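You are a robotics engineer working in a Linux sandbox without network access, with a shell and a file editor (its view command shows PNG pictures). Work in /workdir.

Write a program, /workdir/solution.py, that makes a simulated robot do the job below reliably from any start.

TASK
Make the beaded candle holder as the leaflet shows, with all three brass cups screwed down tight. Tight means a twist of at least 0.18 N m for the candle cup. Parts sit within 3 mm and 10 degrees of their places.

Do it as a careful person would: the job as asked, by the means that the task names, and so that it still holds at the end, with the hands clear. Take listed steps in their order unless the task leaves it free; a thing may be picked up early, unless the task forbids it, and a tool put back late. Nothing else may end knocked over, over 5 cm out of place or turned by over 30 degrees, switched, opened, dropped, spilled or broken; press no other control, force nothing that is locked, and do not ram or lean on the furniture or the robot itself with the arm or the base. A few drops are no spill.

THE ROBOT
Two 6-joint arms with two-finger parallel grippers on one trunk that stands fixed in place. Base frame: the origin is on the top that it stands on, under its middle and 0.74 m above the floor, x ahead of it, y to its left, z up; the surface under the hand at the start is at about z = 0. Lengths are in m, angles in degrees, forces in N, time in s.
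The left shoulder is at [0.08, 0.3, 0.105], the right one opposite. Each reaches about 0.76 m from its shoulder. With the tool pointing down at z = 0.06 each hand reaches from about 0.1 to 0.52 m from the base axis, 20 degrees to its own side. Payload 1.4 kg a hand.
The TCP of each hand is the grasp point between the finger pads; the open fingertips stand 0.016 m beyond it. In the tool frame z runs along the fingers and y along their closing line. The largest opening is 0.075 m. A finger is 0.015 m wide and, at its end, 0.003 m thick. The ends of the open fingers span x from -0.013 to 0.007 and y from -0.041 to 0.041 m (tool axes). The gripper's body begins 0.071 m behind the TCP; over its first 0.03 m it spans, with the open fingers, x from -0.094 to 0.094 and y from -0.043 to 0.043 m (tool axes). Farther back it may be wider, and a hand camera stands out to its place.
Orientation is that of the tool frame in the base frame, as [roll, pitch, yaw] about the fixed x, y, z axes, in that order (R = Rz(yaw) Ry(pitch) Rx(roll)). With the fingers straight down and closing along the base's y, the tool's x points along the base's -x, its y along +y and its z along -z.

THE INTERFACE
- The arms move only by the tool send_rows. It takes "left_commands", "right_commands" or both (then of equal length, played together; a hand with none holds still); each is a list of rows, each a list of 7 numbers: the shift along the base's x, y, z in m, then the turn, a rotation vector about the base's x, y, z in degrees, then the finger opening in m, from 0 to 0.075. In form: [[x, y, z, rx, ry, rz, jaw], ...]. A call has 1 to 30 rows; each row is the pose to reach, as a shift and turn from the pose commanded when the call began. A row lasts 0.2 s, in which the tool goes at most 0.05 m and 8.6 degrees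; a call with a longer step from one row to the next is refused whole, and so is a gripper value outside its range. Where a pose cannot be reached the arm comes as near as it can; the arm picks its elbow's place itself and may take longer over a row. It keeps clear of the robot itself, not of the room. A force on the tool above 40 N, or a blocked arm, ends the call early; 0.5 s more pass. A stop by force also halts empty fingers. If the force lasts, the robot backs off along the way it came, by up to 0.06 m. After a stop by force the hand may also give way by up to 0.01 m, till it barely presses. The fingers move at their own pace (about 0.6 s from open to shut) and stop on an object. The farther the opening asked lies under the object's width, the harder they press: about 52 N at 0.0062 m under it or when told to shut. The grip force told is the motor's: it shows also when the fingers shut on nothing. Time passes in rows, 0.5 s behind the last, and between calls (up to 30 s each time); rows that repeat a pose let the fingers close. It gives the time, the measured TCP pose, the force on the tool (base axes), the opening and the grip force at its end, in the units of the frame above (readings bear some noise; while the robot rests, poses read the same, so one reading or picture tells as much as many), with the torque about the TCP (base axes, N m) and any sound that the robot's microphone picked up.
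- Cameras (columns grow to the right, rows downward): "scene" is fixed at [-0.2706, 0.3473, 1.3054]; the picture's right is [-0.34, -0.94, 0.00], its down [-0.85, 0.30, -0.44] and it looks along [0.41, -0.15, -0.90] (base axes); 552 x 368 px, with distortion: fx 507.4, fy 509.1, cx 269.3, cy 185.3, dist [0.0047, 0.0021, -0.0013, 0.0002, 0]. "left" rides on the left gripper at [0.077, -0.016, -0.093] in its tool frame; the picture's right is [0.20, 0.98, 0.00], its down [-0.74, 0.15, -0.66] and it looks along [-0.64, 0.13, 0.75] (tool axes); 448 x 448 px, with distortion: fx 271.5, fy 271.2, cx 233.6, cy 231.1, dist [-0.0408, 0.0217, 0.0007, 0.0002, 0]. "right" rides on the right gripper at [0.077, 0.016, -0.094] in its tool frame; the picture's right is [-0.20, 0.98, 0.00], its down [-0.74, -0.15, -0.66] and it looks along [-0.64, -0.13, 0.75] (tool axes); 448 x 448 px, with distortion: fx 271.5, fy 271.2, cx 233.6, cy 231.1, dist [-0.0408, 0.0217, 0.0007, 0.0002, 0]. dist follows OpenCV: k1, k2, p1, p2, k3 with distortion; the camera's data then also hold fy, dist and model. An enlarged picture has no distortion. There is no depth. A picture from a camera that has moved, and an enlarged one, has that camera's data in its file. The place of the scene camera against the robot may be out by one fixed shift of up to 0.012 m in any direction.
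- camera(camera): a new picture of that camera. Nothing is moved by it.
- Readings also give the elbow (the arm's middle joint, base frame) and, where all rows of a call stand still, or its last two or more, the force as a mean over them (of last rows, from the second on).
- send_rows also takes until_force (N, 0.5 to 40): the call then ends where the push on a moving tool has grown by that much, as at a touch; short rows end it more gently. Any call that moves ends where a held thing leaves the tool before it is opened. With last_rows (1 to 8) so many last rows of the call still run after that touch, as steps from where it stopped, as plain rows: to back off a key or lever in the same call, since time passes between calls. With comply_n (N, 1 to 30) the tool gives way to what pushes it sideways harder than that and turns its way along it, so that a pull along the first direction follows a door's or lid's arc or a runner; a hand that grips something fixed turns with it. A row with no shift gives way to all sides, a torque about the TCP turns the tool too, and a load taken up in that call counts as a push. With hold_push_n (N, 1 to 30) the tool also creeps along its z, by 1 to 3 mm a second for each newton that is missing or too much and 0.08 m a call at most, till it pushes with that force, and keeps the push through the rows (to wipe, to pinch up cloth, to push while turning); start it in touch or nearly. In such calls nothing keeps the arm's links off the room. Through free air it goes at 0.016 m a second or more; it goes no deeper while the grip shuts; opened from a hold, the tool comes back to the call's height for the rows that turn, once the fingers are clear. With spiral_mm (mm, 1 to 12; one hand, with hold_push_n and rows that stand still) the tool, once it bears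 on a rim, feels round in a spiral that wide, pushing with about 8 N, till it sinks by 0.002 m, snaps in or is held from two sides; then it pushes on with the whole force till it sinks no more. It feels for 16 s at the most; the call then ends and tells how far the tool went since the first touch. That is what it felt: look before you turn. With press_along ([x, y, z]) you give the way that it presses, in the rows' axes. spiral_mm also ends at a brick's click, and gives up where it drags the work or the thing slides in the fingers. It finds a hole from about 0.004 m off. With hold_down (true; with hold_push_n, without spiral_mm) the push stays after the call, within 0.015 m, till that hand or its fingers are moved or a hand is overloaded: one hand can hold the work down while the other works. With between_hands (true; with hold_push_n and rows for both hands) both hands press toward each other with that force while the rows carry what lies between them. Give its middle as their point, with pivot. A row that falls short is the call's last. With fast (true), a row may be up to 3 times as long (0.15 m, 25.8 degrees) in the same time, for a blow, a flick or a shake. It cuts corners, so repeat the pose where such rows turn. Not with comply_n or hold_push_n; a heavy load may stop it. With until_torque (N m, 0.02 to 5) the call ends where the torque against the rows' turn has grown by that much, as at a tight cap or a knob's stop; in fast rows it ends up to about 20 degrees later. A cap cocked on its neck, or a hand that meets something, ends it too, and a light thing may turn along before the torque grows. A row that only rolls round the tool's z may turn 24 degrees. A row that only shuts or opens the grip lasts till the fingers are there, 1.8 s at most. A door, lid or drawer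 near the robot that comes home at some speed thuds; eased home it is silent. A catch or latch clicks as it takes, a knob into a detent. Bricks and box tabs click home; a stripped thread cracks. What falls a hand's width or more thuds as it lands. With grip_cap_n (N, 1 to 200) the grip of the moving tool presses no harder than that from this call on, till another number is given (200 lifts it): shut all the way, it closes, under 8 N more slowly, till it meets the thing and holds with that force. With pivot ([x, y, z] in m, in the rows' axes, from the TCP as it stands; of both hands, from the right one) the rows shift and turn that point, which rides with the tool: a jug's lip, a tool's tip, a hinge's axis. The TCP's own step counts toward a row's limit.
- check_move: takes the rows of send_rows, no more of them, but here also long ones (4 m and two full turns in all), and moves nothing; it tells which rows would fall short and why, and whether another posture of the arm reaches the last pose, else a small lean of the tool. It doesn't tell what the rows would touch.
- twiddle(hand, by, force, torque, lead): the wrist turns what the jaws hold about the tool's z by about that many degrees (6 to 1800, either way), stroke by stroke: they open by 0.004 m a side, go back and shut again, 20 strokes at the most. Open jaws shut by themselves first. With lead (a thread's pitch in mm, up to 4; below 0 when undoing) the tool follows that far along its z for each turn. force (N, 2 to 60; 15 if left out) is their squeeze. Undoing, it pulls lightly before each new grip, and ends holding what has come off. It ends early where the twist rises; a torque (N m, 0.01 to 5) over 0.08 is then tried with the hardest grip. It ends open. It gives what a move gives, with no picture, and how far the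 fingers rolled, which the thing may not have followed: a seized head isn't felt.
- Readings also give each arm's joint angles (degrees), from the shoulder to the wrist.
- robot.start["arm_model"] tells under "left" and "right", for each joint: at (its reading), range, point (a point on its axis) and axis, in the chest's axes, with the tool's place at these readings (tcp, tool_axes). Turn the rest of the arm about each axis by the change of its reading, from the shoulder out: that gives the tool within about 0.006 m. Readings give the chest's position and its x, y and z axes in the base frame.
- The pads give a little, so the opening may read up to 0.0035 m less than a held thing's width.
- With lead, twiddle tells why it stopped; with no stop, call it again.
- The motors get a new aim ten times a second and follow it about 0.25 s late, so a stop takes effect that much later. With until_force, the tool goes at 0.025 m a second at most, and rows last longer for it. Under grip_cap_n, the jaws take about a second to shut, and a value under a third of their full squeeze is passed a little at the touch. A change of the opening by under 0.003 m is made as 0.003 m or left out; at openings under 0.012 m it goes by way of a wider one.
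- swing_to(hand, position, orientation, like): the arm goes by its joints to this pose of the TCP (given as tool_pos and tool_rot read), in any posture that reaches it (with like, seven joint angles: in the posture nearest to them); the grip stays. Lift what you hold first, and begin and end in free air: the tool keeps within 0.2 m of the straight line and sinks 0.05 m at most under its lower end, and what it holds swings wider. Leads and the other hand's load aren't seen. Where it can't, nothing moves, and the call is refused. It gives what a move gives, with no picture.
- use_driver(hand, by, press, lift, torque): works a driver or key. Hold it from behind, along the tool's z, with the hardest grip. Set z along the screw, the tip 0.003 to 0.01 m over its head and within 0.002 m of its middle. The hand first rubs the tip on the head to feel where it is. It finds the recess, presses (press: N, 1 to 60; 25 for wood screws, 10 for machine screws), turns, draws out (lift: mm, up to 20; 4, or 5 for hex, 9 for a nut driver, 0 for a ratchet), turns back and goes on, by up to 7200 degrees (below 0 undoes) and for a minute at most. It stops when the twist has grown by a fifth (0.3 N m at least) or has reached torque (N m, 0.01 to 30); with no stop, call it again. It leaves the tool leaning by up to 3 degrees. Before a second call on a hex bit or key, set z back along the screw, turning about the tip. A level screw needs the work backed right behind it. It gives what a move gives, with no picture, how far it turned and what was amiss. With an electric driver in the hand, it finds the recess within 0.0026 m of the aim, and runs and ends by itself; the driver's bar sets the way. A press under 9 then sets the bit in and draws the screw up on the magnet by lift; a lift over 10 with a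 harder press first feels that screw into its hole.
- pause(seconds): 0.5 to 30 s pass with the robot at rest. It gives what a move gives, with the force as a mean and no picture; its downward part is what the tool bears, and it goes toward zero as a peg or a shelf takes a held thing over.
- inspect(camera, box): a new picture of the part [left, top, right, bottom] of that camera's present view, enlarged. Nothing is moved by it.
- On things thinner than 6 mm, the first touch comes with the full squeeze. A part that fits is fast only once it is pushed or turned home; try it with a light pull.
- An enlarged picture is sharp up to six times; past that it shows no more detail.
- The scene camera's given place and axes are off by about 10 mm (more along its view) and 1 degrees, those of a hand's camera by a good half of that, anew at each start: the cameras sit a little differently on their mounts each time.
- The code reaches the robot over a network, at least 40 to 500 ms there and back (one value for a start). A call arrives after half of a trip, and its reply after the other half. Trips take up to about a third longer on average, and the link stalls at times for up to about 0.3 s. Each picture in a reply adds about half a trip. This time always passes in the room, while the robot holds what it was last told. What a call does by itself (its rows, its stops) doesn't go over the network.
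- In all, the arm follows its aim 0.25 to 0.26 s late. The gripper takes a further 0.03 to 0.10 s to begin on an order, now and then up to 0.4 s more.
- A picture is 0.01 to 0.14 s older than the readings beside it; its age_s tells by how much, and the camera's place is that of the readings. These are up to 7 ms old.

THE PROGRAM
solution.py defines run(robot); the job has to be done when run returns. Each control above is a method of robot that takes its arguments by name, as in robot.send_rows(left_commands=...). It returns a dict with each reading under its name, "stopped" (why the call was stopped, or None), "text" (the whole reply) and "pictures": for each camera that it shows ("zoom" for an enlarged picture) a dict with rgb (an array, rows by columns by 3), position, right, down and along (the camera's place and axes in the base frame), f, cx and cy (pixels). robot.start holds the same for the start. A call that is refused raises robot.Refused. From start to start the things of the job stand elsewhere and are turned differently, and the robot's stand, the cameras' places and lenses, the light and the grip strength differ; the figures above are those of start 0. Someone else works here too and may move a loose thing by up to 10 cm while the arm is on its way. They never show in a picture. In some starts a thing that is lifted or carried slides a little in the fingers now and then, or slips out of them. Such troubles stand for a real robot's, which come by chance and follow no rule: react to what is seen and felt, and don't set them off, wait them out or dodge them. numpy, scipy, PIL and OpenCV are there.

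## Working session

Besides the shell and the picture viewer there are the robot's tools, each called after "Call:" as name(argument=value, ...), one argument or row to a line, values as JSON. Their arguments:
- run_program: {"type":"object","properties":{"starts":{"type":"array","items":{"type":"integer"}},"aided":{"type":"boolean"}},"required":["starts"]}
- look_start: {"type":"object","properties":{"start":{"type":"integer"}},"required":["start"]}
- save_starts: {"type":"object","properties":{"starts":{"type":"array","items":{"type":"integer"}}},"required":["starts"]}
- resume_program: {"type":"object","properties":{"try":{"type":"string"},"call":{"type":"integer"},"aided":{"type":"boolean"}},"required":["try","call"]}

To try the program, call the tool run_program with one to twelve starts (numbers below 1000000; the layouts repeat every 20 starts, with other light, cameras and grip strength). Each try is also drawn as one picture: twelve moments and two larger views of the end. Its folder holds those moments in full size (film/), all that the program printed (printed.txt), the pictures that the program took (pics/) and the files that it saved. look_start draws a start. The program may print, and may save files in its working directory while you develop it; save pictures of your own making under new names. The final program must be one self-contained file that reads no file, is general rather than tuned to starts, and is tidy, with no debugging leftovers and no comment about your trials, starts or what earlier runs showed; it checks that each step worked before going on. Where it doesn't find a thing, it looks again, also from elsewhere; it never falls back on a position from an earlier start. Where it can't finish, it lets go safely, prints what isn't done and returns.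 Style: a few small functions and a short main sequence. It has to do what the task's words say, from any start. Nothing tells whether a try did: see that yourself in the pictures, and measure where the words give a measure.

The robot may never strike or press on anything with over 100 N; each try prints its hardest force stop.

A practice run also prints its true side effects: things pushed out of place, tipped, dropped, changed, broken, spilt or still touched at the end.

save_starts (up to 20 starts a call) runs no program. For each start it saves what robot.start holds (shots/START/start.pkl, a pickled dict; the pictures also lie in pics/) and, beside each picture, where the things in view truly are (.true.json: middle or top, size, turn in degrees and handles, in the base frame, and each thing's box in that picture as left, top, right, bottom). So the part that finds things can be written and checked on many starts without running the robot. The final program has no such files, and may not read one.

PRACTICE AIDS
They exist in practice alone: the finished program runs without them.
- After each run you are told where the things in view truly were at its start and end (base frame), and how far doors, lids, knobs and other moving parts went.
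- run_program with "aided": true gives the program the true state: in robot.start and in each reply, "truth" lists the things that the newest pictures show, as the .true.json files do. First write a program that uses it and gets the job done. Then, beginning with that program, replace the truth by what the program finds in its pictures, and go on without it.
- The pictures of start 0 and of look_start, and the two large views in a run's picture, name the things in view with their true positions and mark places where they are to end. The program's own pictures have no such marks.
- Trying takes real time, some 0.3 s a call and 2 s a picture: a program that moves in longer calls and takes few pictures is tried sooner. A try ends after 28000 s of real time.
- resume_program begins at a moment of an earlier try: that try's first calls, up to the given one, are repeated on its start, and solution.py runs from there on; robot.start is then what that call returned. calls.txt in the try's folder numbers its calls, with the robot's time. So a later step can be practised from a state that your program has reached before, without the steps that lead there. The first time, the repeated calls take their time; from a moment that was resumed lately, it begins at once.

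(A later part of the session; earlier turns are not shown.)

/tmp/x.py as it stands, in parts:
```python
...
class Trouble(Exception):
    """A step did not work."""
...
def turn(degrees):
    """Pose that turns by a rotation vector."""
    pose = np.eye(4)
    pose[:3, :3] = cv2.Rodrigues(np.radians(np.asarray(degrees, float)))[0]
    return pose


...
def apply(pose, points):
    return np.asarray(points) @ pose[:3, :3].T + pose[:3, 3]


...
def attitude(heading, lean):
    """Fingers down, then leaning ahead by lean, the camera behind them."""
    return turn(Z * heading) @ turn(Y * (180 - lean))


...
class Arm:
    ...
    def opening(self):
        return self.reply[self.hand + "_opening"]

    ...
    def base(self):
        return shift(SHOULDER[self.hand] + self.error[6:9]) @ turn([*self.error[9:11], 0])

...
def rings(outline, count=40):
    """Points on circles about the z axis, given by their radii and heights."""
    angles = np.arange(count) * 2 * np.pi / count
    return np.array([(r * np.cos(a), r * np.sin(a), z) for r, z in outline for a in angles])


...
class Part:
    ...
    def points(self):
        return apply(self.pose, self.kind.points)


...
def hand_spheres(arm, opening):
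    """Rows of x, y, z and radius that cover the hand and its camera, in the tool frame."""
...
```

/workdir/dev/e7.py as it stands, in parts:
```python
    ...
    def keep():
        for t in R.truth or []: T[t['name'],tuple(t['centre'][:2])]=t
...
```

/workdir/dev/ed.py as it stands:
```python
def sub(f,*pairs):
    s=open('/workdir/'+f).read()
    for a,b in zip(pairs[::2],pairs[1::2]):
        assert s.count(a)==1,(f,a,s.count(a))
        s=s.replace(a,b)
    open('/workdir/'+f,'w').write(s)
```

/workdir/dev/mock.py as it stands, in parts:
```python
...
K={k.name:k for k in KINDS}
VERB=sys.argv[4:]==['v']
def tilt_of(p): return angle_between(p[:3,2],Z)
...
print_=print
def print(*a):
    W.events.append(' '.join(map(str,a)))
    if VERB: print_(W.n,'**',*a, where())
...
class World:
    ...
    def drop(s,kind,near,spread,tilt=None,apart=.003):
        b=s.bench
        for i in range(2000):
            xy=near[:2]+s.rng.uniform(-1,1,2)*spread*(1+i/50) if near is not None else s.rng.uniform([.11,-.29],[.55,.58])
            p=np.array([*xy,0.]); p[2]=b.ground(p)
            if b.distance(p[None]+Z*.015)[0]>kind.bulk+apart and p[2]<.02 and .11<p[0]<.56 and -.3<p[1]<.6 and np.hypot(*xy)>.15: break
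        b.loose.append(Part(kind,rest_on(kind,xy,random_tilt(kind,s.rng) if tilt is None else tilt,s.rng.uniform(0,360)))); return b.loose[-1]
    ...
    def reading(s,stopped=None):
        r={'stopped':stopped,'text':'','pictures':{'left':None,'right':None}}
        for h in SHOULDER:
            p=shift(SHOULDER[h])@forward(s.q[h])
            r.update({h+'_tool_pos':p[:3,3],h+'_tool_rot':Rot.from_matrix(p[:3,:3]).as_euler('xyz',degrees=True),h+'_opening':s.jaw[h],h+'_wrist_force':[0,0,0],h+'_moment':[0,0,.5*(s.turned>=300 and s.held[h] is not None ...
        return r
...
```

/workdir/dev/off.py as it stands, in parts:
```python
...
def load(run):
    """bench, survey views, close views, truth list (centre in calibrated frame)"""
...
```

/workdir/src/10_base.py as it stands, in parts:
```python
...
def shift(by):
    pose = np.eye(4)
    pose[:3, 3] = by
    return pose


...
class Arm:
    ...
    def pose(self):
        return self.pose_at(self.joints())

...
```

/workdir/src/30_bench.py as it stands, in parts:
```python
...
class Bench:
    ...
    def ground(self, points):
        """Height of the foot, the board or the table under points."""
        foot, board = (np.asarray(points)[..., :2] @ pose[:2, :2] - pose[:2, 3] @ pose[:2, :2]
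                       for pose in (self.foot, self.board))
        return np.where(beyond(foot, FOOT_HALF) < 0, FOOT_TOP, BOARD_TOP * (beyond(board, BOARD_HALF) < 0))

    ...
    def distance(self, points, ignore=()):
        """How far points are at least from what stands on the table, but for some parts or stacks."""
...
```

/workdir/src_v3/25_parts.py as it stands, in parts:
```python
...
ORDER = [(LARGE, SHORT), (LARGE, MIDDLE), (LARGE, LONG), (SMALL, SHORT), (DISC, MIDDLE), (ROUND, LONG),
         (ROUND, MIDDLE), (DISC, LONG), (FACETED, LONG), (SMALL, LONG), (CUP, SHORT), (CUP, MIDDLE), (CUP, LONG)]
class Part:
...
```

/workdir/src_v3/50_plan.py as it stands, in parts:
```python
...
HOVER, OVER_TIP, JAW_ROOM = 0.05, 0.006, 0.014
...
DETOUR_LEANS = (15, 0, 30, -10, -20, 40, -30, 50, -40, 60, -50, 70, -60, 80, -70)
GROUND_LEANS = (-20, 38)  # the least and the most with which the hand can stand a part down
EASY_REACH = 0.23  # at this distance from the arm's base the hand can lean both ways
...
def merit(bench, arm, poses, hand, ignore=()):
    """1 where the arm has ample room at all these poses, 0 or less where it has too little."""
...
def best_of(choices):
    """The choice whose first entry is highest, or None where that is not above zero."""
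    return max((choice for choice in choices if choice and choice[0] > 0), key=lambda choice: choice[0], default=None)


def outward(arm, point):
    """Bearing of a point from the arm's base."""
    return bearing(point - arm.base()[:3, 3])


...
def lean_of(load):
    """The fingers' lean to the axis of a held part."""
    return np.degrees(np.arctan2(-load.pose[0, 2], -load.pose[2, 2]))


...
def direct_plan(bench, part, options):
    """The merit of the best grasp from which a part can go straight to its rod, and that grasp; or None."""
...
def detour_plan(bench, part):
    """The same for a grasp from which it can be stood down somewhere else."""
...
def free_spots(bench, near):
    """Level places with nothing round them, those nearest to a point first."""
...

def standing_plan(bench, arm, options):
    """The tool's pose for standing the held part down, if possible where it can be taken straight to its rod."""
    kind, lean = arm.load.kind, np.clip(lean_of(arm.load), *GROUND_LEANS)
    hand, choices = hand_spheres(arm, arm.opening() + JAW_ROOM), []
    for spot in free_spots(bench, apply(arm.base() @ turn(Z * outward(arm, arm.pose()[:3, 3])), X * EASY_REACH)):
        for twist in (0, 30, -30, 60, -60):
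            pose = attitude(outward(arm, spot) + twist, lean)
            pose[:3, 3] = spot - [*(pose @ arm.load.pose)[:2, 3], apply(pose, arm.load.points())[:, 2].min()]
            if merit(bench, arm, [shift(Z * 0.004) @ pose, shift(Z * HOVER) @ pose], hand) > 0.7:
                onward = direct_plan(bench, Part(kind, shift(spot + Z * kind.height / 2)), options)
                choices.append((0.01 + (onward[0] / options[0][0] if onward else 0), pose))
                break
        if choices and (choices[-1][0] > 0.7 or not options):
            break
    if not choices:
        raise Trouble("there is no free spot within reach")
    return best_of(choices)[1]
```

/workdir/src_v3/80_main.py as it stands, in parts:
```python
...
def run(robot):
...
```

View /workdir/pics/t.png

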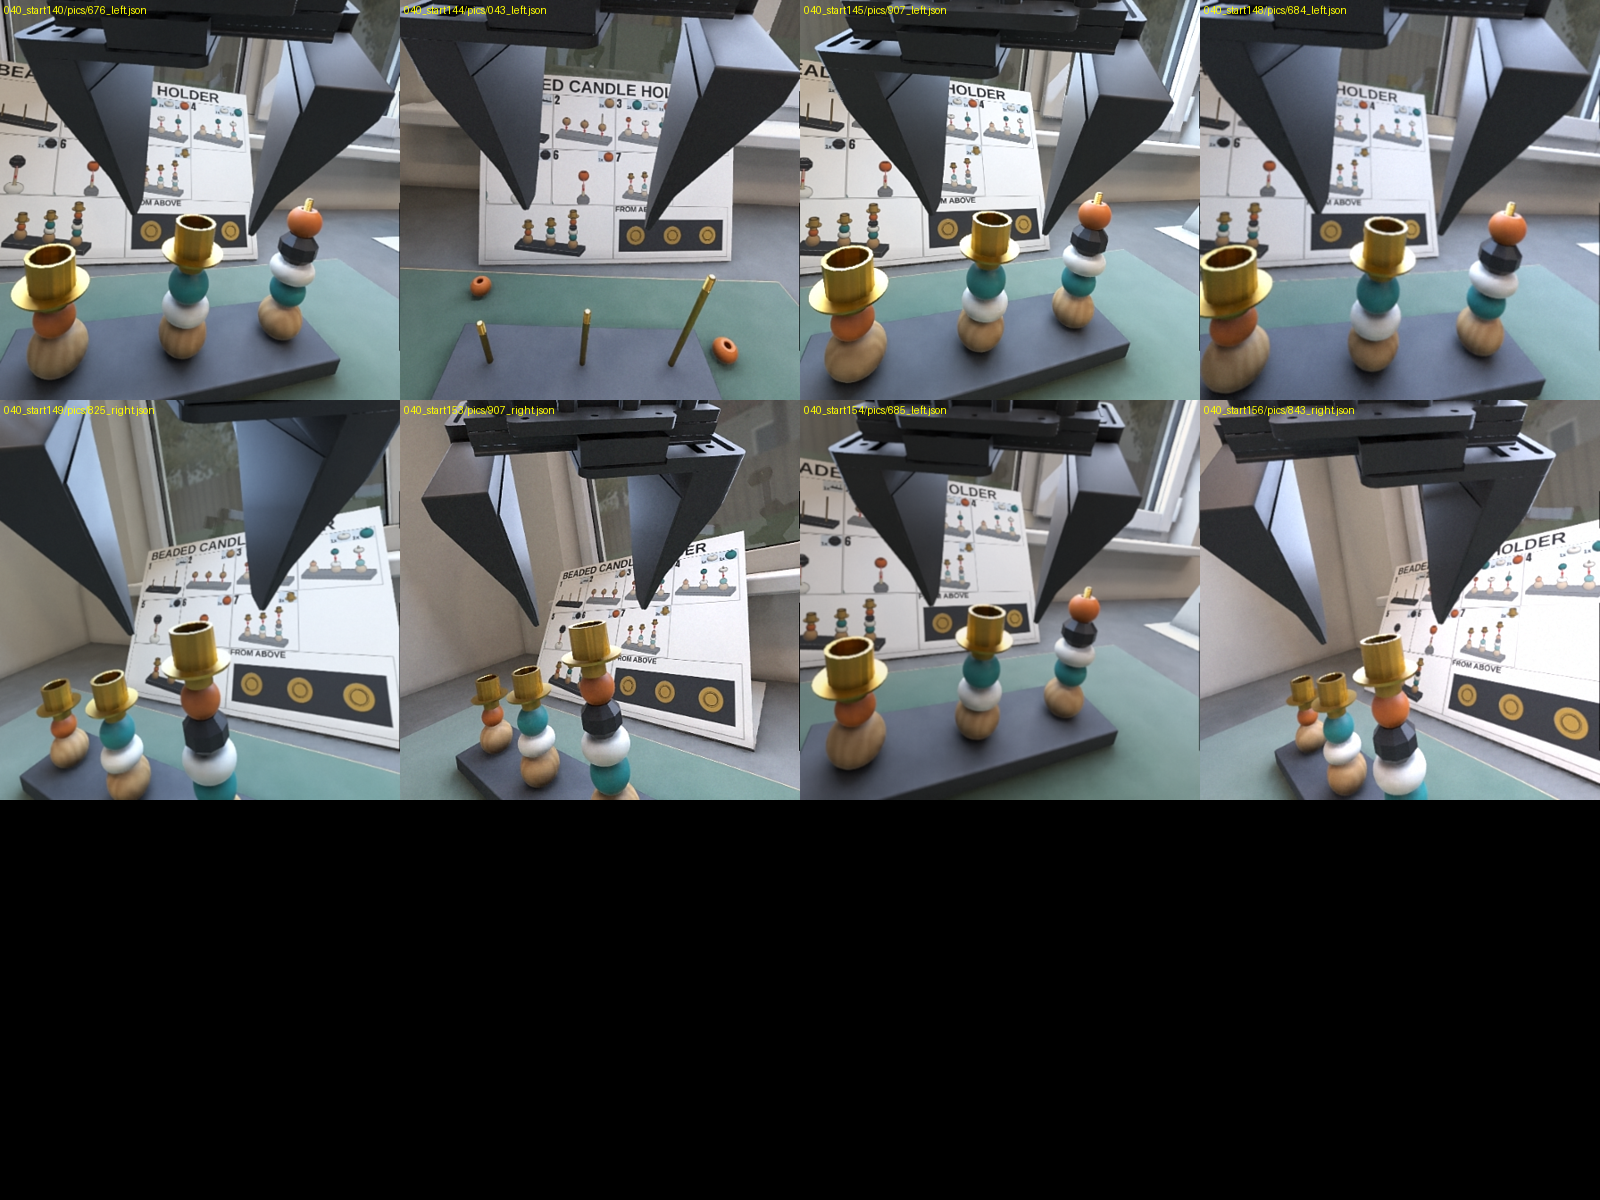

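```bash
sleep 575; wc -l /tmp/m2.txt /tmp/m3.txt
```

```text
  14 /tmp/m2.txt
  19 /tmp/m3.txt
  33 total
```

```bash
sleep 575; cat > /workdir/dev/msum.py <<'E'
import sys,re,collections,ast
C=collections.Counter();n=0
for f in sys.argv[1:]:
    for l in open(f):
        n+=1; w=l.split()
        if '{' not in l: print(l[:200]); continue
        d=ast.literal_eval(l[l.index('{'):])
        for k in d: C[re.sub(r'(large|small|disc|round|faceted) bead','bead',re.sub(r'\[.*?\]','',k))[:110]]+=1
        if w[1]!='ok' or float(w[5])<-4: print(f[-6:-4],l[:330].rstrip())
print(n,'runs'); [print(v,k) for k,v in C.most_common()]
E
python /workdir/dev/msum.py /tmp/m2.txt /tmp/m3.txt
```

```text
m2 207 FAIL 519 60s 15 4.0  {'the faceted bead cannot be grasped': 5}
m2 212 FAIL 529 96s 18 4.0  {'the disc bead cannot be grasped': 8}
m2 222 ok 492 27s 2 -10.0 (45, 'fetch>stand_down>lift>glide') {}
m3 408 ok 498 33s 2 -8.0 (195, 'add_part>fetch>pick_up>take') {}
m3 420 FAIL 66 1s 16 23.0  {}
m3 429 FAIL 469 79s 16 5.0  {'the disc bead cannot be grasped': 8}
71 runs
10 the bead is not in the fingers
8 the candle cup is not in the fingers
5 the bead does not go onto the rod
4 the bead cannot be grasped
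1 there is no free way
```

```bash
cd /workdir/dev; cat >> mock.py <<'E'
        if VERB: print_(w.bench.foot[:2,3],[(p.kind.name,p.pose[:3,3].round(3),round(tilt_of(p.pose))) for p in w.bench.loose],w.worst)
E
for a in "207 207 2" "212 212 2" "429 429 3"; do python mock.py $a v | tail -4 | cut -c1-600; done; python mock.py 420 420 3 v | tail -22 | cut -c1-300;  python mock.py 222 222 2 v | head -6 | cut -c1-300
```

```text
519 ** Not done: the candle cup on the middle rod 
519 ** Not done: the candle cup on the long rod 
207 FAIL 519 90s 15 4.0  {'the faceted bead cannot be grasped': 5}
[0.2987 0.0856] [('candle cup', array([0.146, 0.555, 0.018]), 0), ('candle cup', array([0.38 , 0.143, 0.03 ]), 0), ('candle cup', array([ 0.189, -0.18 ,  0.032]), 50), ('small bead', array([0.295, 0.479, 0.013]), 53), ('faceted bead', array([ 0.23 , -0.035,  0.024]), 0)] (np.float64(0.003980751325301525), 80, '<lambda>>add_part>finish>let_go')
529 ** Not done: the candle cup on the middle rod 
529 ** Not done: the candle cup on the long rod 
212 FAIL 529 102s 18 4.0  {'the disc bead cannot be grasped': 8}
[0.2994 0.1399] [('small bead', array([0.309, 0.432, 0.022]), 0), ('disc bead', array([0.145, 0.357, 0.008]), 0), ('candle cup', array([0.179, 0.047, 0.03 ]), 0), ('faceted bead', array([0.302, 0.361, 0.027]), 134), ('candle cup', array([0.186, 0.487, 0.018]), 0), ('candle cup', array([0.402, 0.534, 0.02 ]), 50)] (np.float64(0.0040952196618411485), 199, '<lambda>>add_part>finish>let_go')
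469 ** Not done: the candle cup on the middle rod 
469 ** Not done: the candle cup on the long rod 
429 FAIL 469 66s 16 5.0  {'the disc bead cannot be grasped': 8}
[0.308  0.1272] [('disc bead', array([0.165, 0.323, 0.008]), 0), ('small bead', array([ 0.183, -0.286,  0.01 ]), 0), ('candle cup', array([ 0.244, -0.264,  0.018]), 0), ('faceted bead', array([0.196, 0.173, 0.027]), 94), ('candle cup', array([ 0.442, -0.274,  0.018]), 0), ('candle cup', array([ 0.171, -0.033,  0.018]), 0)] (np.float64(0.00532786060883772), 54, 'fetch>pick_up>take>glide')
30 ** Trouble: the arm was stopped on its way: mock stop survey>look_from>sweep>go
50 ** Trouble: the arm was stopped on its way: mock stop survey>look_from>sweep>go
66 ** Trouble: the arm was stopped on its way: mock stop survey>look_from>sweep>go
66 ** Not done: the large bead on the short rod 
66 ** Not done: the large bead on the middle rod 
66 ** Not done: the large bead on the long rod 
66 ** Not done: the small bead on the short rod 
66 ** Not done: the disc bead on the middle rod 
66 ** Not done: the round bead on the long rod 
66 ** Not done: the round bead on the middle rod 
66 ** Not done: the disc bead on the long rod 
66 ** Not done: the faceted bead on the long rod 
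66 ** Not done: the small bead on the long rod 
66 ** Not done: the candle cup on the short rod 
66 ** Not done: the candle cup on the middle rod 
66 ** Not done: the candle cup on the long rod 
420 FAIL 66 1s 16 23.0  {}
[0.3502 0.1785] [('large bead', array([ 0.464, -0.228,  0.016]), 0), ('large bead', array([ 0.277, -0.105,  0.028]), 0), ('large bead', array([ 0.18 , -0.163,  0.016]), 0), ('disc bead', array([ 0.521, -0.166,  0.008]), 0), ('round bead', array([ 0.176, -0.276,  0.015]), 47), ('round bead', array([0
31 STEP large bead 0
35 pick large bead left [195.7 562.3  19.1] 52.2 0.0 14.2 20.4
43 stand [200.  480.   19.6] 12.0
47 ** Trouble: the large bead is not where it was add_part>fetch>pick_up>hover>locate
81 pick large bead left [227.5 493.5  16.5] 52.2 0.0 25.0 3.2
96 SEEN large bead 0 [0. 0. 0.]Exception ignored on flushing sys.stdout:
BrokenPipeError: [Errno 32] Broken pipe
```

```bash
cd /workdir/dev; cat > t55.py <<'E'
import sys; A=sys.argv[1:]; sys.argv=['x']
exec(open('/workdir/dev/mock.py').read().split("if __name__")[0])
w=World(7,0); b=w.bench; b.tried=[]; b.stacks=[[LARGE,SMALL],[LARGE,DISC,ROUND],[LARGE,ROUND,DISC]]
for a in b.arms: a.error[:]=0
print_(b.foot[:2,3])
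ys=np.arange(.46,-.10,-.02)
for kind in [K[A[0]]]:
    print_(kind.name, 'y from .46 to -.08')
    for x in np.arange(.12,.40,.01):
        row=''
        for y in ys:
            p=np.array([x,y,0]); p[2]=b.ground(p); b.loose=[]
            if b.distance(p[None]+Z*.015)[0]<kind.radius: row+='#'; continue
            if .19<x<.21 and y>.3 or x>.21 and (y>.33 or y<-.07): row+=' '; continue
            part=Part(kind,shift(p+Z*kind.height/2)); b.loose=[part]
            row+='.' if detour_plan(b,part) else 'X'
        print_('%.2f'%x,row,flush=True)
E
timeout 570 python t55.py "disc bead"
```

```text
[0.305  0.1362]
disc bead y from .46 to -.08
0.12 ..#############..............
0.13 .....XXXXXX..................
0.14 .......XX....................
0.15 .....XXXX....................
0.16 .....XXXXX...................
0.17 ..XXXXXXXXXXXXXXXXXXXXXXXXXXX
0.18 .............................
0.19         .....................
0.20         .....................
0.21        ....................  
0.22        ....................  
0.23        ....................  
0.24        ....................  
0.25        ..###############...  
0.26        ..###############...  
0.27        ..###############...  
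0.28        ..###############...  
0.29        ..###############...  
0.30        ..###############...  
0.31        ..###############...  
0.32        ..###############...  
0.33        ..###############...  
0.34        ..###############...  
0.35        ..###############...  
0.36        ..###############...  
0.37        ....................  
0.38        ....................  
0.39        ....................  
0.40        ....................  
```

```bash
sleep 578
```

```text
(no output)
```

```bash
sleep 578
```

```text
(no output)
```

```bash
sleep 578
```

```text
(no output)
```

```bash
sleep 570; python /workdir/dev/msum.py /tmp/m2.txt /tmp/m3.txt
```

```text
m2 207 FAIL 519 60s 15 4.0  {'the faceted bead cannot be grasped': 5}
m2 212 FAIL 529 96s 18 4.0  {'the disc bead cannot be grasped': 8}
m2 222 ok 492 27s 2 -10.0 (45, 'fetch>stand_down>lift>glide') {}
m2 241 FAIL 453 68s 14 7.0  {'the small bead cannot be grasped': 6}
m2 266 FAIL 586 81s 16 1.0  {'the small bead is not in the fingers': 1, 'the small bead cannot be grasped': 8}
m2 269 FAIL 500 63s 15 6.0  {'the faceted bead cannot be grasped': 8}
m2 271 FAIL 370 60s 21 7.0  {'the large bead cannot be grasped': 7}
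m2 280 FAIL 433 20s 16 -1.0 (420, 'fetch>pick_up>take>glide') {'there is no free spot within reach': 13}
m2 288 FAIL 519 56s 14 7.0  {'the small bead cannot be grasped': 8}
m2 291 ok 452 23s 1 -13.0 (199, 'add_part>fetch>pick_up>take') {}
m2 314 FAIL 486 58s 22 3.0  {'the large bead is not in the fingers': 1, 'the small bead cannot be grasped': 7}
m2 317 ok 515 37s 2 -7.0 (407, 'fetch>stand_down>lower>glide') {'the round bead cannot be grasped': 1}
m2 318 FAIL 694 71s 18 4.0  {'there is no free way': 2, 'the round bead is not in the fingers': 1, 'the small bead cannot be grasped': 9}
m2 324 FAIL 530 79s 17 7.0  {'the disc bead cannot be grasped': 9}
m3 408 ok 498 33s 2 -8.0 (195, 'add_part>fetch>pick_up>take') {}
m3 420 FAIL 66 1s 16 23.0  {}
m3 429 FAIL 469 79s 16 5.0  {'the disc bead cannot be grasped': 8}
m3 438 FAIL 706 114s 20 3.0  {'the large bead is not in the fingers': 1, 'no good grasp of the round bead was found': 1, 'the faceted bead cannot be grasped': 8}
m3 439 FAIL 486 74s 18 5.0  {'the round bead cannot be grasped': 9}
m3 445 FAIL 424 59s 21 4.0  {'the small bead cannot be grasped': 8}
m3 447 ok 469 29s 2 -5.0 (162, 'fetch>pick_up>take>glide') {'the candle cup is not in the fingers': 1}
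m3 476 ok 462 25s 2 -11.0 (143, 'add_part>fetch>pick_up>take') {}
m3 480 FAIL 442 55s 14 4.0  {'the small bead cannot be grasped': 7}
m3 481 ok 526 29s 2 -14.0 (224, 'fetch>stand_down>lift>glide') {}
m3 486 FAIL 412 26s 16 -0.0 (397, 'fetch>pick_up>take>glide') {'there is no free spot within reach': 13}
m3 496 ok 542 31s 3 -8.0 (126, 'fetch>stand_down>lift>glide') {}
m3 510 FAIL 81 5s 26 6.0  {'there is no free spot within reach': 13}
262 runs
54 the bead is not in the fingers
24 the bead cannot be grasped
21 the candle cup is not in the fingers
21 the bead does not go onto the rod
4 there is no free way
3 the candle cup does not go onto the rod
3 there is no free spot within reach
1 no good grasp of the bead was found
```

```bash
cd /workdir/dev; cat > t56.py <<'E'
import sys; A=sys.argv[1:]; sys.argv=['x']
exec(open('/workdir/dev/mock.py').read().split("if __name__")[0])
ATTEMPTS=10
_B=Bench
for seed in map(int,A):
    w=World(seed,2 if seed<400 else 3); keep=[]
    def Bench(r): keep.append(_B(r)); return keep[-1]
    run(w); Bench=_B; b=w.bench; kind=ORDER[sum(map(len,b.stacks))][0]
    print_(seed,'foot',b.foot[:2,3].round(3),[len(s) for s in b.stacks],kind.name,[(p.pose[:3,3].round(3),round(tilt_of(p.pose)),'d',b.distance(p.pose[None,:3,3],[p])[0].round(3)) for p in b.loose if p.kind is kind],[(h,p.pose[:3,3].round(3),round(lean_of(p)),p.pose[1,2].round(2)) for h,p in w.held.items() if p],flush=True)
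    pickle.dump(dict(foot=b.foot,leaflet=b.leaflet,err=[a.error for a in b.arms],stacks=[[k.name for k in s] for s in b.stacks],loose=[(p.kind.name,p.pose) for p in b.loose],kind=kind.name,q=w.q,jaw=w.jaw,held={h:p and (p.kind.name,p.pose) for h,p in w.held.items()}),open(f'/tmp/fail_{seed}.pkl','wb'))
E
(timeout 575 python t56.py 280 486 510 207 241 266 269 271 288 > /tmp/a.txt &); timeout 575 python t56.py 314 318 324 438 439 445 480 212 > /tmp/b.txt; sleep 5; cat /tmp/a.txt /tmp/b.txt
```

```text
280 foot [0.312 0.234] [3, 4, 5] candle cup [] [('left', array([-0.007,  0.   ,  0.019]), -20, np.float64(-0.0))]
486 foot [0.297 0.237] [3, 4, 5] candle cup [] [('left', array([-0.008, -0.   ,  0.017]), -30, np.float64(0.0))]
510 foot [0.301 0.132] [1, 0, 0] large bead [(array([0.383, 0.086, 0.031]), 109, 'd', np.float64(0.044))] [('right', array([ 0.   , -0.001,  0.007]), -60, np.float64(0.0))]
207 foot [0.299 0.086] [2, 3, 3] faceted bead [(array([ 0.23 , -0.035,  0.024]), 0, 'd', np.float64(0.031))] []
241 foot [0.311 0.09 ] [2, 3, 4] small bead [(array([0.176, 0.21 , 0.01 ]), 0, 'd', np.float64(0.071))] []
266 foot [0.301 0.084] [2, 3, 4] small bead [(array([0.156, 0.331, 0.01 ]), 0, 'd', np.float64(0.051))] []
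269 foot [0.352 0.091] [2, 3, 3] faceted bead [(array([0.484, 0.061, 0.012]), 0, 'd', np.float64(0.027))] []
271 foot [0.35  0.191] [1, 1, 0] large bead [(array([ 0.492, -0.253,  0.016]), 0, 'd', np.float64(0.041))] []
288 foot [0.308 0.187] [2, 3, 4] small bead [(array([0.173, 0.254, 0.01 ]), 0, 'd', np.float64(0.056))] []
314 foot [0.303 0.235] [1, 1, 1] small bead [(array([0.337, 0.546, 0.01 ]), 0, 'd', np.float64(0.119)), (array([ 0.152, -0.267,  0.01 ]), 0, 'd', np.float64(0.047))] []
318 foot [0.306 0.23 ] [2, 3, 4] small bead [(array([0.175, 0.363, 0.01 ]), 0, 'd', np.float64(0.07))] []
324 foot [0.316 0.087] [2, 3, 2] disc bead [(array([0.174, 0.319, 0.008]), 0, 'd', np.float64(0.066))] []
438 foot [0.35 0.24] [2, 3, 3] faceted bead [(array([ 0.492, -0.205,  0.012]), 0, 'd', np.float64(0.04))] []
439 foot [0.308 0.237] [2, 2, 2] round bead [(array([0.159, 0.332, 0.013]), 0, 'd', np.float64(0.047))] []
445 foot [0.306 0.139] [1, 1, 1] small bead [(array([ 0.305, -0.256,  0.01 ]), 0, 'd', np.float64(0.09)), (array([0.437, 0.304, 0.01 ]), 0, 'd', np.float64(0.03))] []
480 foot [0.351 0.183] [2, 3, 4] small bead [(array([ 0.264, -0.128,  0.01 ]), 0, 'd', np.float64(0.159))] []
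212 foot [0.299 0.14 ] [2, 3, 2] disc bead [(array([0.145, 0.357, 0.008]), 0, 'd', np.float64(0.04))] []
```

```bash
cd /workdir/dev; cat > e11.py <<'E'
from ed import sub
s=open('/workdir/src/50_plan.py').read()
old=s[s.index('def standing_plan'):]
sub('src/50_plan.py',old,'''def standing_poses(bench, arm, lean):
    """Free spots, each with a pose of the tool at a lean that puts the held part down there."""
    hand = hand_spheres(arm, arm.opening() + JAW_ROOM)
    for spot in free_spots(bench, apply(arm.base() @ turn(Z * outward(arm, arm.pose()[:3, 3])), X * EASY_REACH)):
        for twist in (0, 30, -30, 60, -60):
            pose = attitude(outward(arm, spot) + twist, lean)
            pose[:3, 3] = spot - [*(pose @ arm.load.pose)[:2, 3], apply(pose, arm.load.points())[:, 2].min()]
            if merit(bench, arm, [shift(Z * 0.004) @ pose, shift(Z * HOVER) @ pose], hand) > 0.7:
                yield spot, pose
                break


def standing_plan(bench, arm, options):
    """The tool's pose for standing the held part down, if possible where it can be taken straight to its rod."""
    kind, choices = arm.load.kind, []
    for lean in np.linspace(np.clip(lean_of(arm.load), *GROUND_LEANS), DETOUR_LEANS[0], 8):
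        for spot, pose in standing_poses(bench, arm, lean):
            onward = direct_plan(bench, Part(kind, shift(spot + Z * kind.height / 2)), options)
            choices.append((0.01 + (onward[0] / options[0][0] if onward else 0), pose))
            if choices[-1][0] > 0.7 or not options:
                break
        if choices:
            return best_of(choices)[1]
    raise Trouble("there is no free spot within reach")
''')
sub('dev/mock.py',"and np.hypot(*xy)>.15: break","and np.hypot(*xy)>.15 and (p[2]>0 or b.ground(p+rings([(kind.bulk,0)],8)).max()==0): break")
E
python e11.py; python strip.py /tmp/x.py; (timeout 570 python mock.py 280 280 2 v | tail -12 | cut -c1-200 > /tmp/a.txt &); for s in 486 510; do python mock.py $s $s 3 | cut -c1-300; done; cat /tmp/a.txt
```

```text
1724 lines
big calibrate 27
big free_way 29
undefined set()
486 ok 892 65s 15 -2.0 (831, 'fetch>pick_up>take>glide') {'the round bead cannot be grasped': 7}
510 ok 471 22s 1 -1.0 (372, 'fetch>pick_up>take>glide') {}
284 STEP candle cup 1
287 pick candle cup left [135.5 -78.6  18. ] 41.6 0.0 35.0 4.1
325 ** Trouble: the arm was stopped on its way: mock stop add_part>find_on_rod>stand_by>travel>go
353 SEEN candle cup 1 [0. 0. 0.]
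375 SEEN candle cup 1 [0. 0. 0.]
375 STEP candle cup 2
377 pick candle cup left [404.3 267.2  31.9] 41.6 0.0 30.5 74.4
386 stand [140.  140.   20.1] 5.0
390 pick candle cup left [139.7 139.8  18. ] 41.6 0.0 40.0 24.6
436 SEEN candle cup 2 [0. 0. 0.]
280 ok 440 18s 1 -1.0 (379, 'fetch>pick_up>take>glide') {}
[0.3123 0.2342] [] (np.float64(-0.0006569217969417812), 379, 'fetch>pick_up>take>glide')
```

```bash
cd /workdir/dev; cat > t57.py <<'E'
import sys; sys.argv=['x']
exec(open('/workdir/dev/mock.py').read().split("if __name__")[0])
for seed in (280,486,510):
    d=pickle.load(open(f'/tmp/fail_{seed}.pkl','rb')); w=World(seed,0); w.q=d['q']; w.jaw=d['jaw']; w.start=w.reading(); b=Bench(w)
    b.foot=b.board=d['foot']; b.leaflet=d['leaflet']; b.stacks=[[K[k] for k in s] for s in d['stacks']]; b.loose=[Part(K[k],p) for k,p in d['loose']]
    for a,e in zip(b.arms,d['err']):
        a.error=e; h=d['held'][a.hand]
        if h:
            a.load=Part(K[h[0]],h[1]); t=time.time(); p=standing_plan(b,a,[]); print_(seed,a.hand,e[:6].round(1),lean_of(a.load).round(),p[:3,3].round(3),tilt_of(p@a.load.pose).round(),time.time()-t)
E
python t57.py; nohup python mock.py 600 720 2 > /tmp/m2.txt 2>&1 &
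nohup python mock.py 800 920 3 > /tmp/m3.txt 2>&1 &
```

```text
280 left [-0.1 -0.5  0.7 -3.9  0.2  2.1] -20.0 [0.138 0.14  0.038] 5.0 0.6075804233551025
486 left [-0.5  0.2  0.1 -2.3 -0.4  0.8] -30.0 [0.24  0.417 0.05 ] 15.0 0.4165985584259033
510 right [ 0.1 -0.  -0.  -1.7 -0.5 -2.6] -60.0 [ 0.34  -0.218  0.026] 45.0 0.22184133529663086
```

```bash
sleep 578
```

```text
(no output)
```

```bash
sleep 578
```

```text
(no output)
```

```bash
sleep 578
```

```text
(no output)
```

```bash
sleep 578
```

```text
(no output)
```

```bash
sleep 570; python /workdir/dev/msum.py /tmp/m2.txt /tmp/m3.txt
```

```text
m2 631 FAIL 430 77s 21 6.0  {'the large bead cannot be grasped': 10}
m2 643 FAIL 682 62s 21 4.0  {'the large bead is not in the fingers': 1, 'the small bead cannot be grasped': 9}
m2 646 ok 427 22s 1 -6.0 (83, 'fetch>stand_down>lift>glide') {}
m2 662 ok 546 24s 3 -6.0 (431, 'clear_hands>stand_down>lift>glide') {'the candle cup does not go onto the rod': 2}
m2 673 FAIL 577 56s 18 5.0  {'the faceted bead cannot be grasped': 10}
m2 701 FAIL 461 73s 16 6.0  {'the disc bead cannot be grasped': 9}
m3 804 FAIL 596 67s 15 -0.0 (560, 'add_part>clear_hands>lift>glide') {'the small bead cannot be grasped': 9, 'there is no free way': 1}
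m3 817 ok 579 25s 3 -13.0 (372, 'fetch>pick_up>take>glide') {'the candle cup does not go onto the rod': 1}
m3 821 FAIL 483 51s 19 3.0  {'the disc bead is not in the fingers': 1, 'the round bead cannot be grasped': 9}
m3 833 FAIL 527 68s 17 4.0  {'the disc bead cannot be grasped': 10}
m3 860 FAIL 578 69s 16 2.0  {'the faceted bead cannot be grasped': 9}
m3 865 FAIL 665 77s 22 4.0  {'the large bead cannot be grasped': 1, 'the disc bead cannot be grasped': 8}
230 runs
48 the bead is not in the fingers
18 the candle cup is not in the fingers
16 the bead does not go onto the rod
14 the bead cannot be grasped
8 the candle cup does not go onto the rod
2 there is no free way
2 no good grasp of the candle cup was found
1 a pose is out of reach
1 the candle cup cannot be grasped
```

```bash
cd /workdir/dev; pkill -f mock.py; sed -i 's/2 if seed<400 else 3/2 if seed<800 else 3/' t56.py; (timeout 575 python t56.py 631 643 673 701 804 > /tmp/a.txt &); timeout 575 python t56.py 821 833 860 865 > /tmp/b.txt; sleep 60; cat /tmp/a.txt /tmp/b.txt
```

```text
631 foot [0.311 0.24 ] [1, 1, 0] large bead [(array([ 0.482, -0.202,  0.016]), 0, 'd', np.float64(0.043))] []
643 foot [0.36  0.036] [2, 3, 4] small bead [(array([0.142, 0.327, 0.01 ]), 0, 'd', np.float64(0.034))] []
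673 foot [0.36  0.231] [2, 3, 3] faceted bead [(array([0.134, 0.314, 0.016]), 69, 'd', np.float64(0.029))] []
701 foot [0.302 0.238] [2, 3, 2] disc bead [(array([0.153, 0.319, 0.008]), 0, 'd', np.float64(0.047))] []
821 foot [0.308 0.239] [2, 2, 2] round bead [(array([0.141, 0.269, 0.013]), 0, 'd', np.float64(0.036))] []
833 foot [0.297 0.135] [2, 3, 2] disc bead [(array([0.14 , 0.323, 0.008]), 0, 'd', np.float64(0.035))] []
860 foot [0.358 0.234] [2, 3, 3] faceted bead [(array([ 0.528, -0.209,  0.012]), 0, 'd', np.float64(0.042))] []
865 foot [0.298 0.241] [2, 3, 2] disc bead [(array([ 0.436, -0.202,  0.008]), 0, 'd', np.float64(0.042))] []
```

```bash
cd /workdir/dev; python strip.py; cp ../solution.py final_v4.py
```

```text
1724 lines
big calibrate 27
big free_way 29
undefined set()
```

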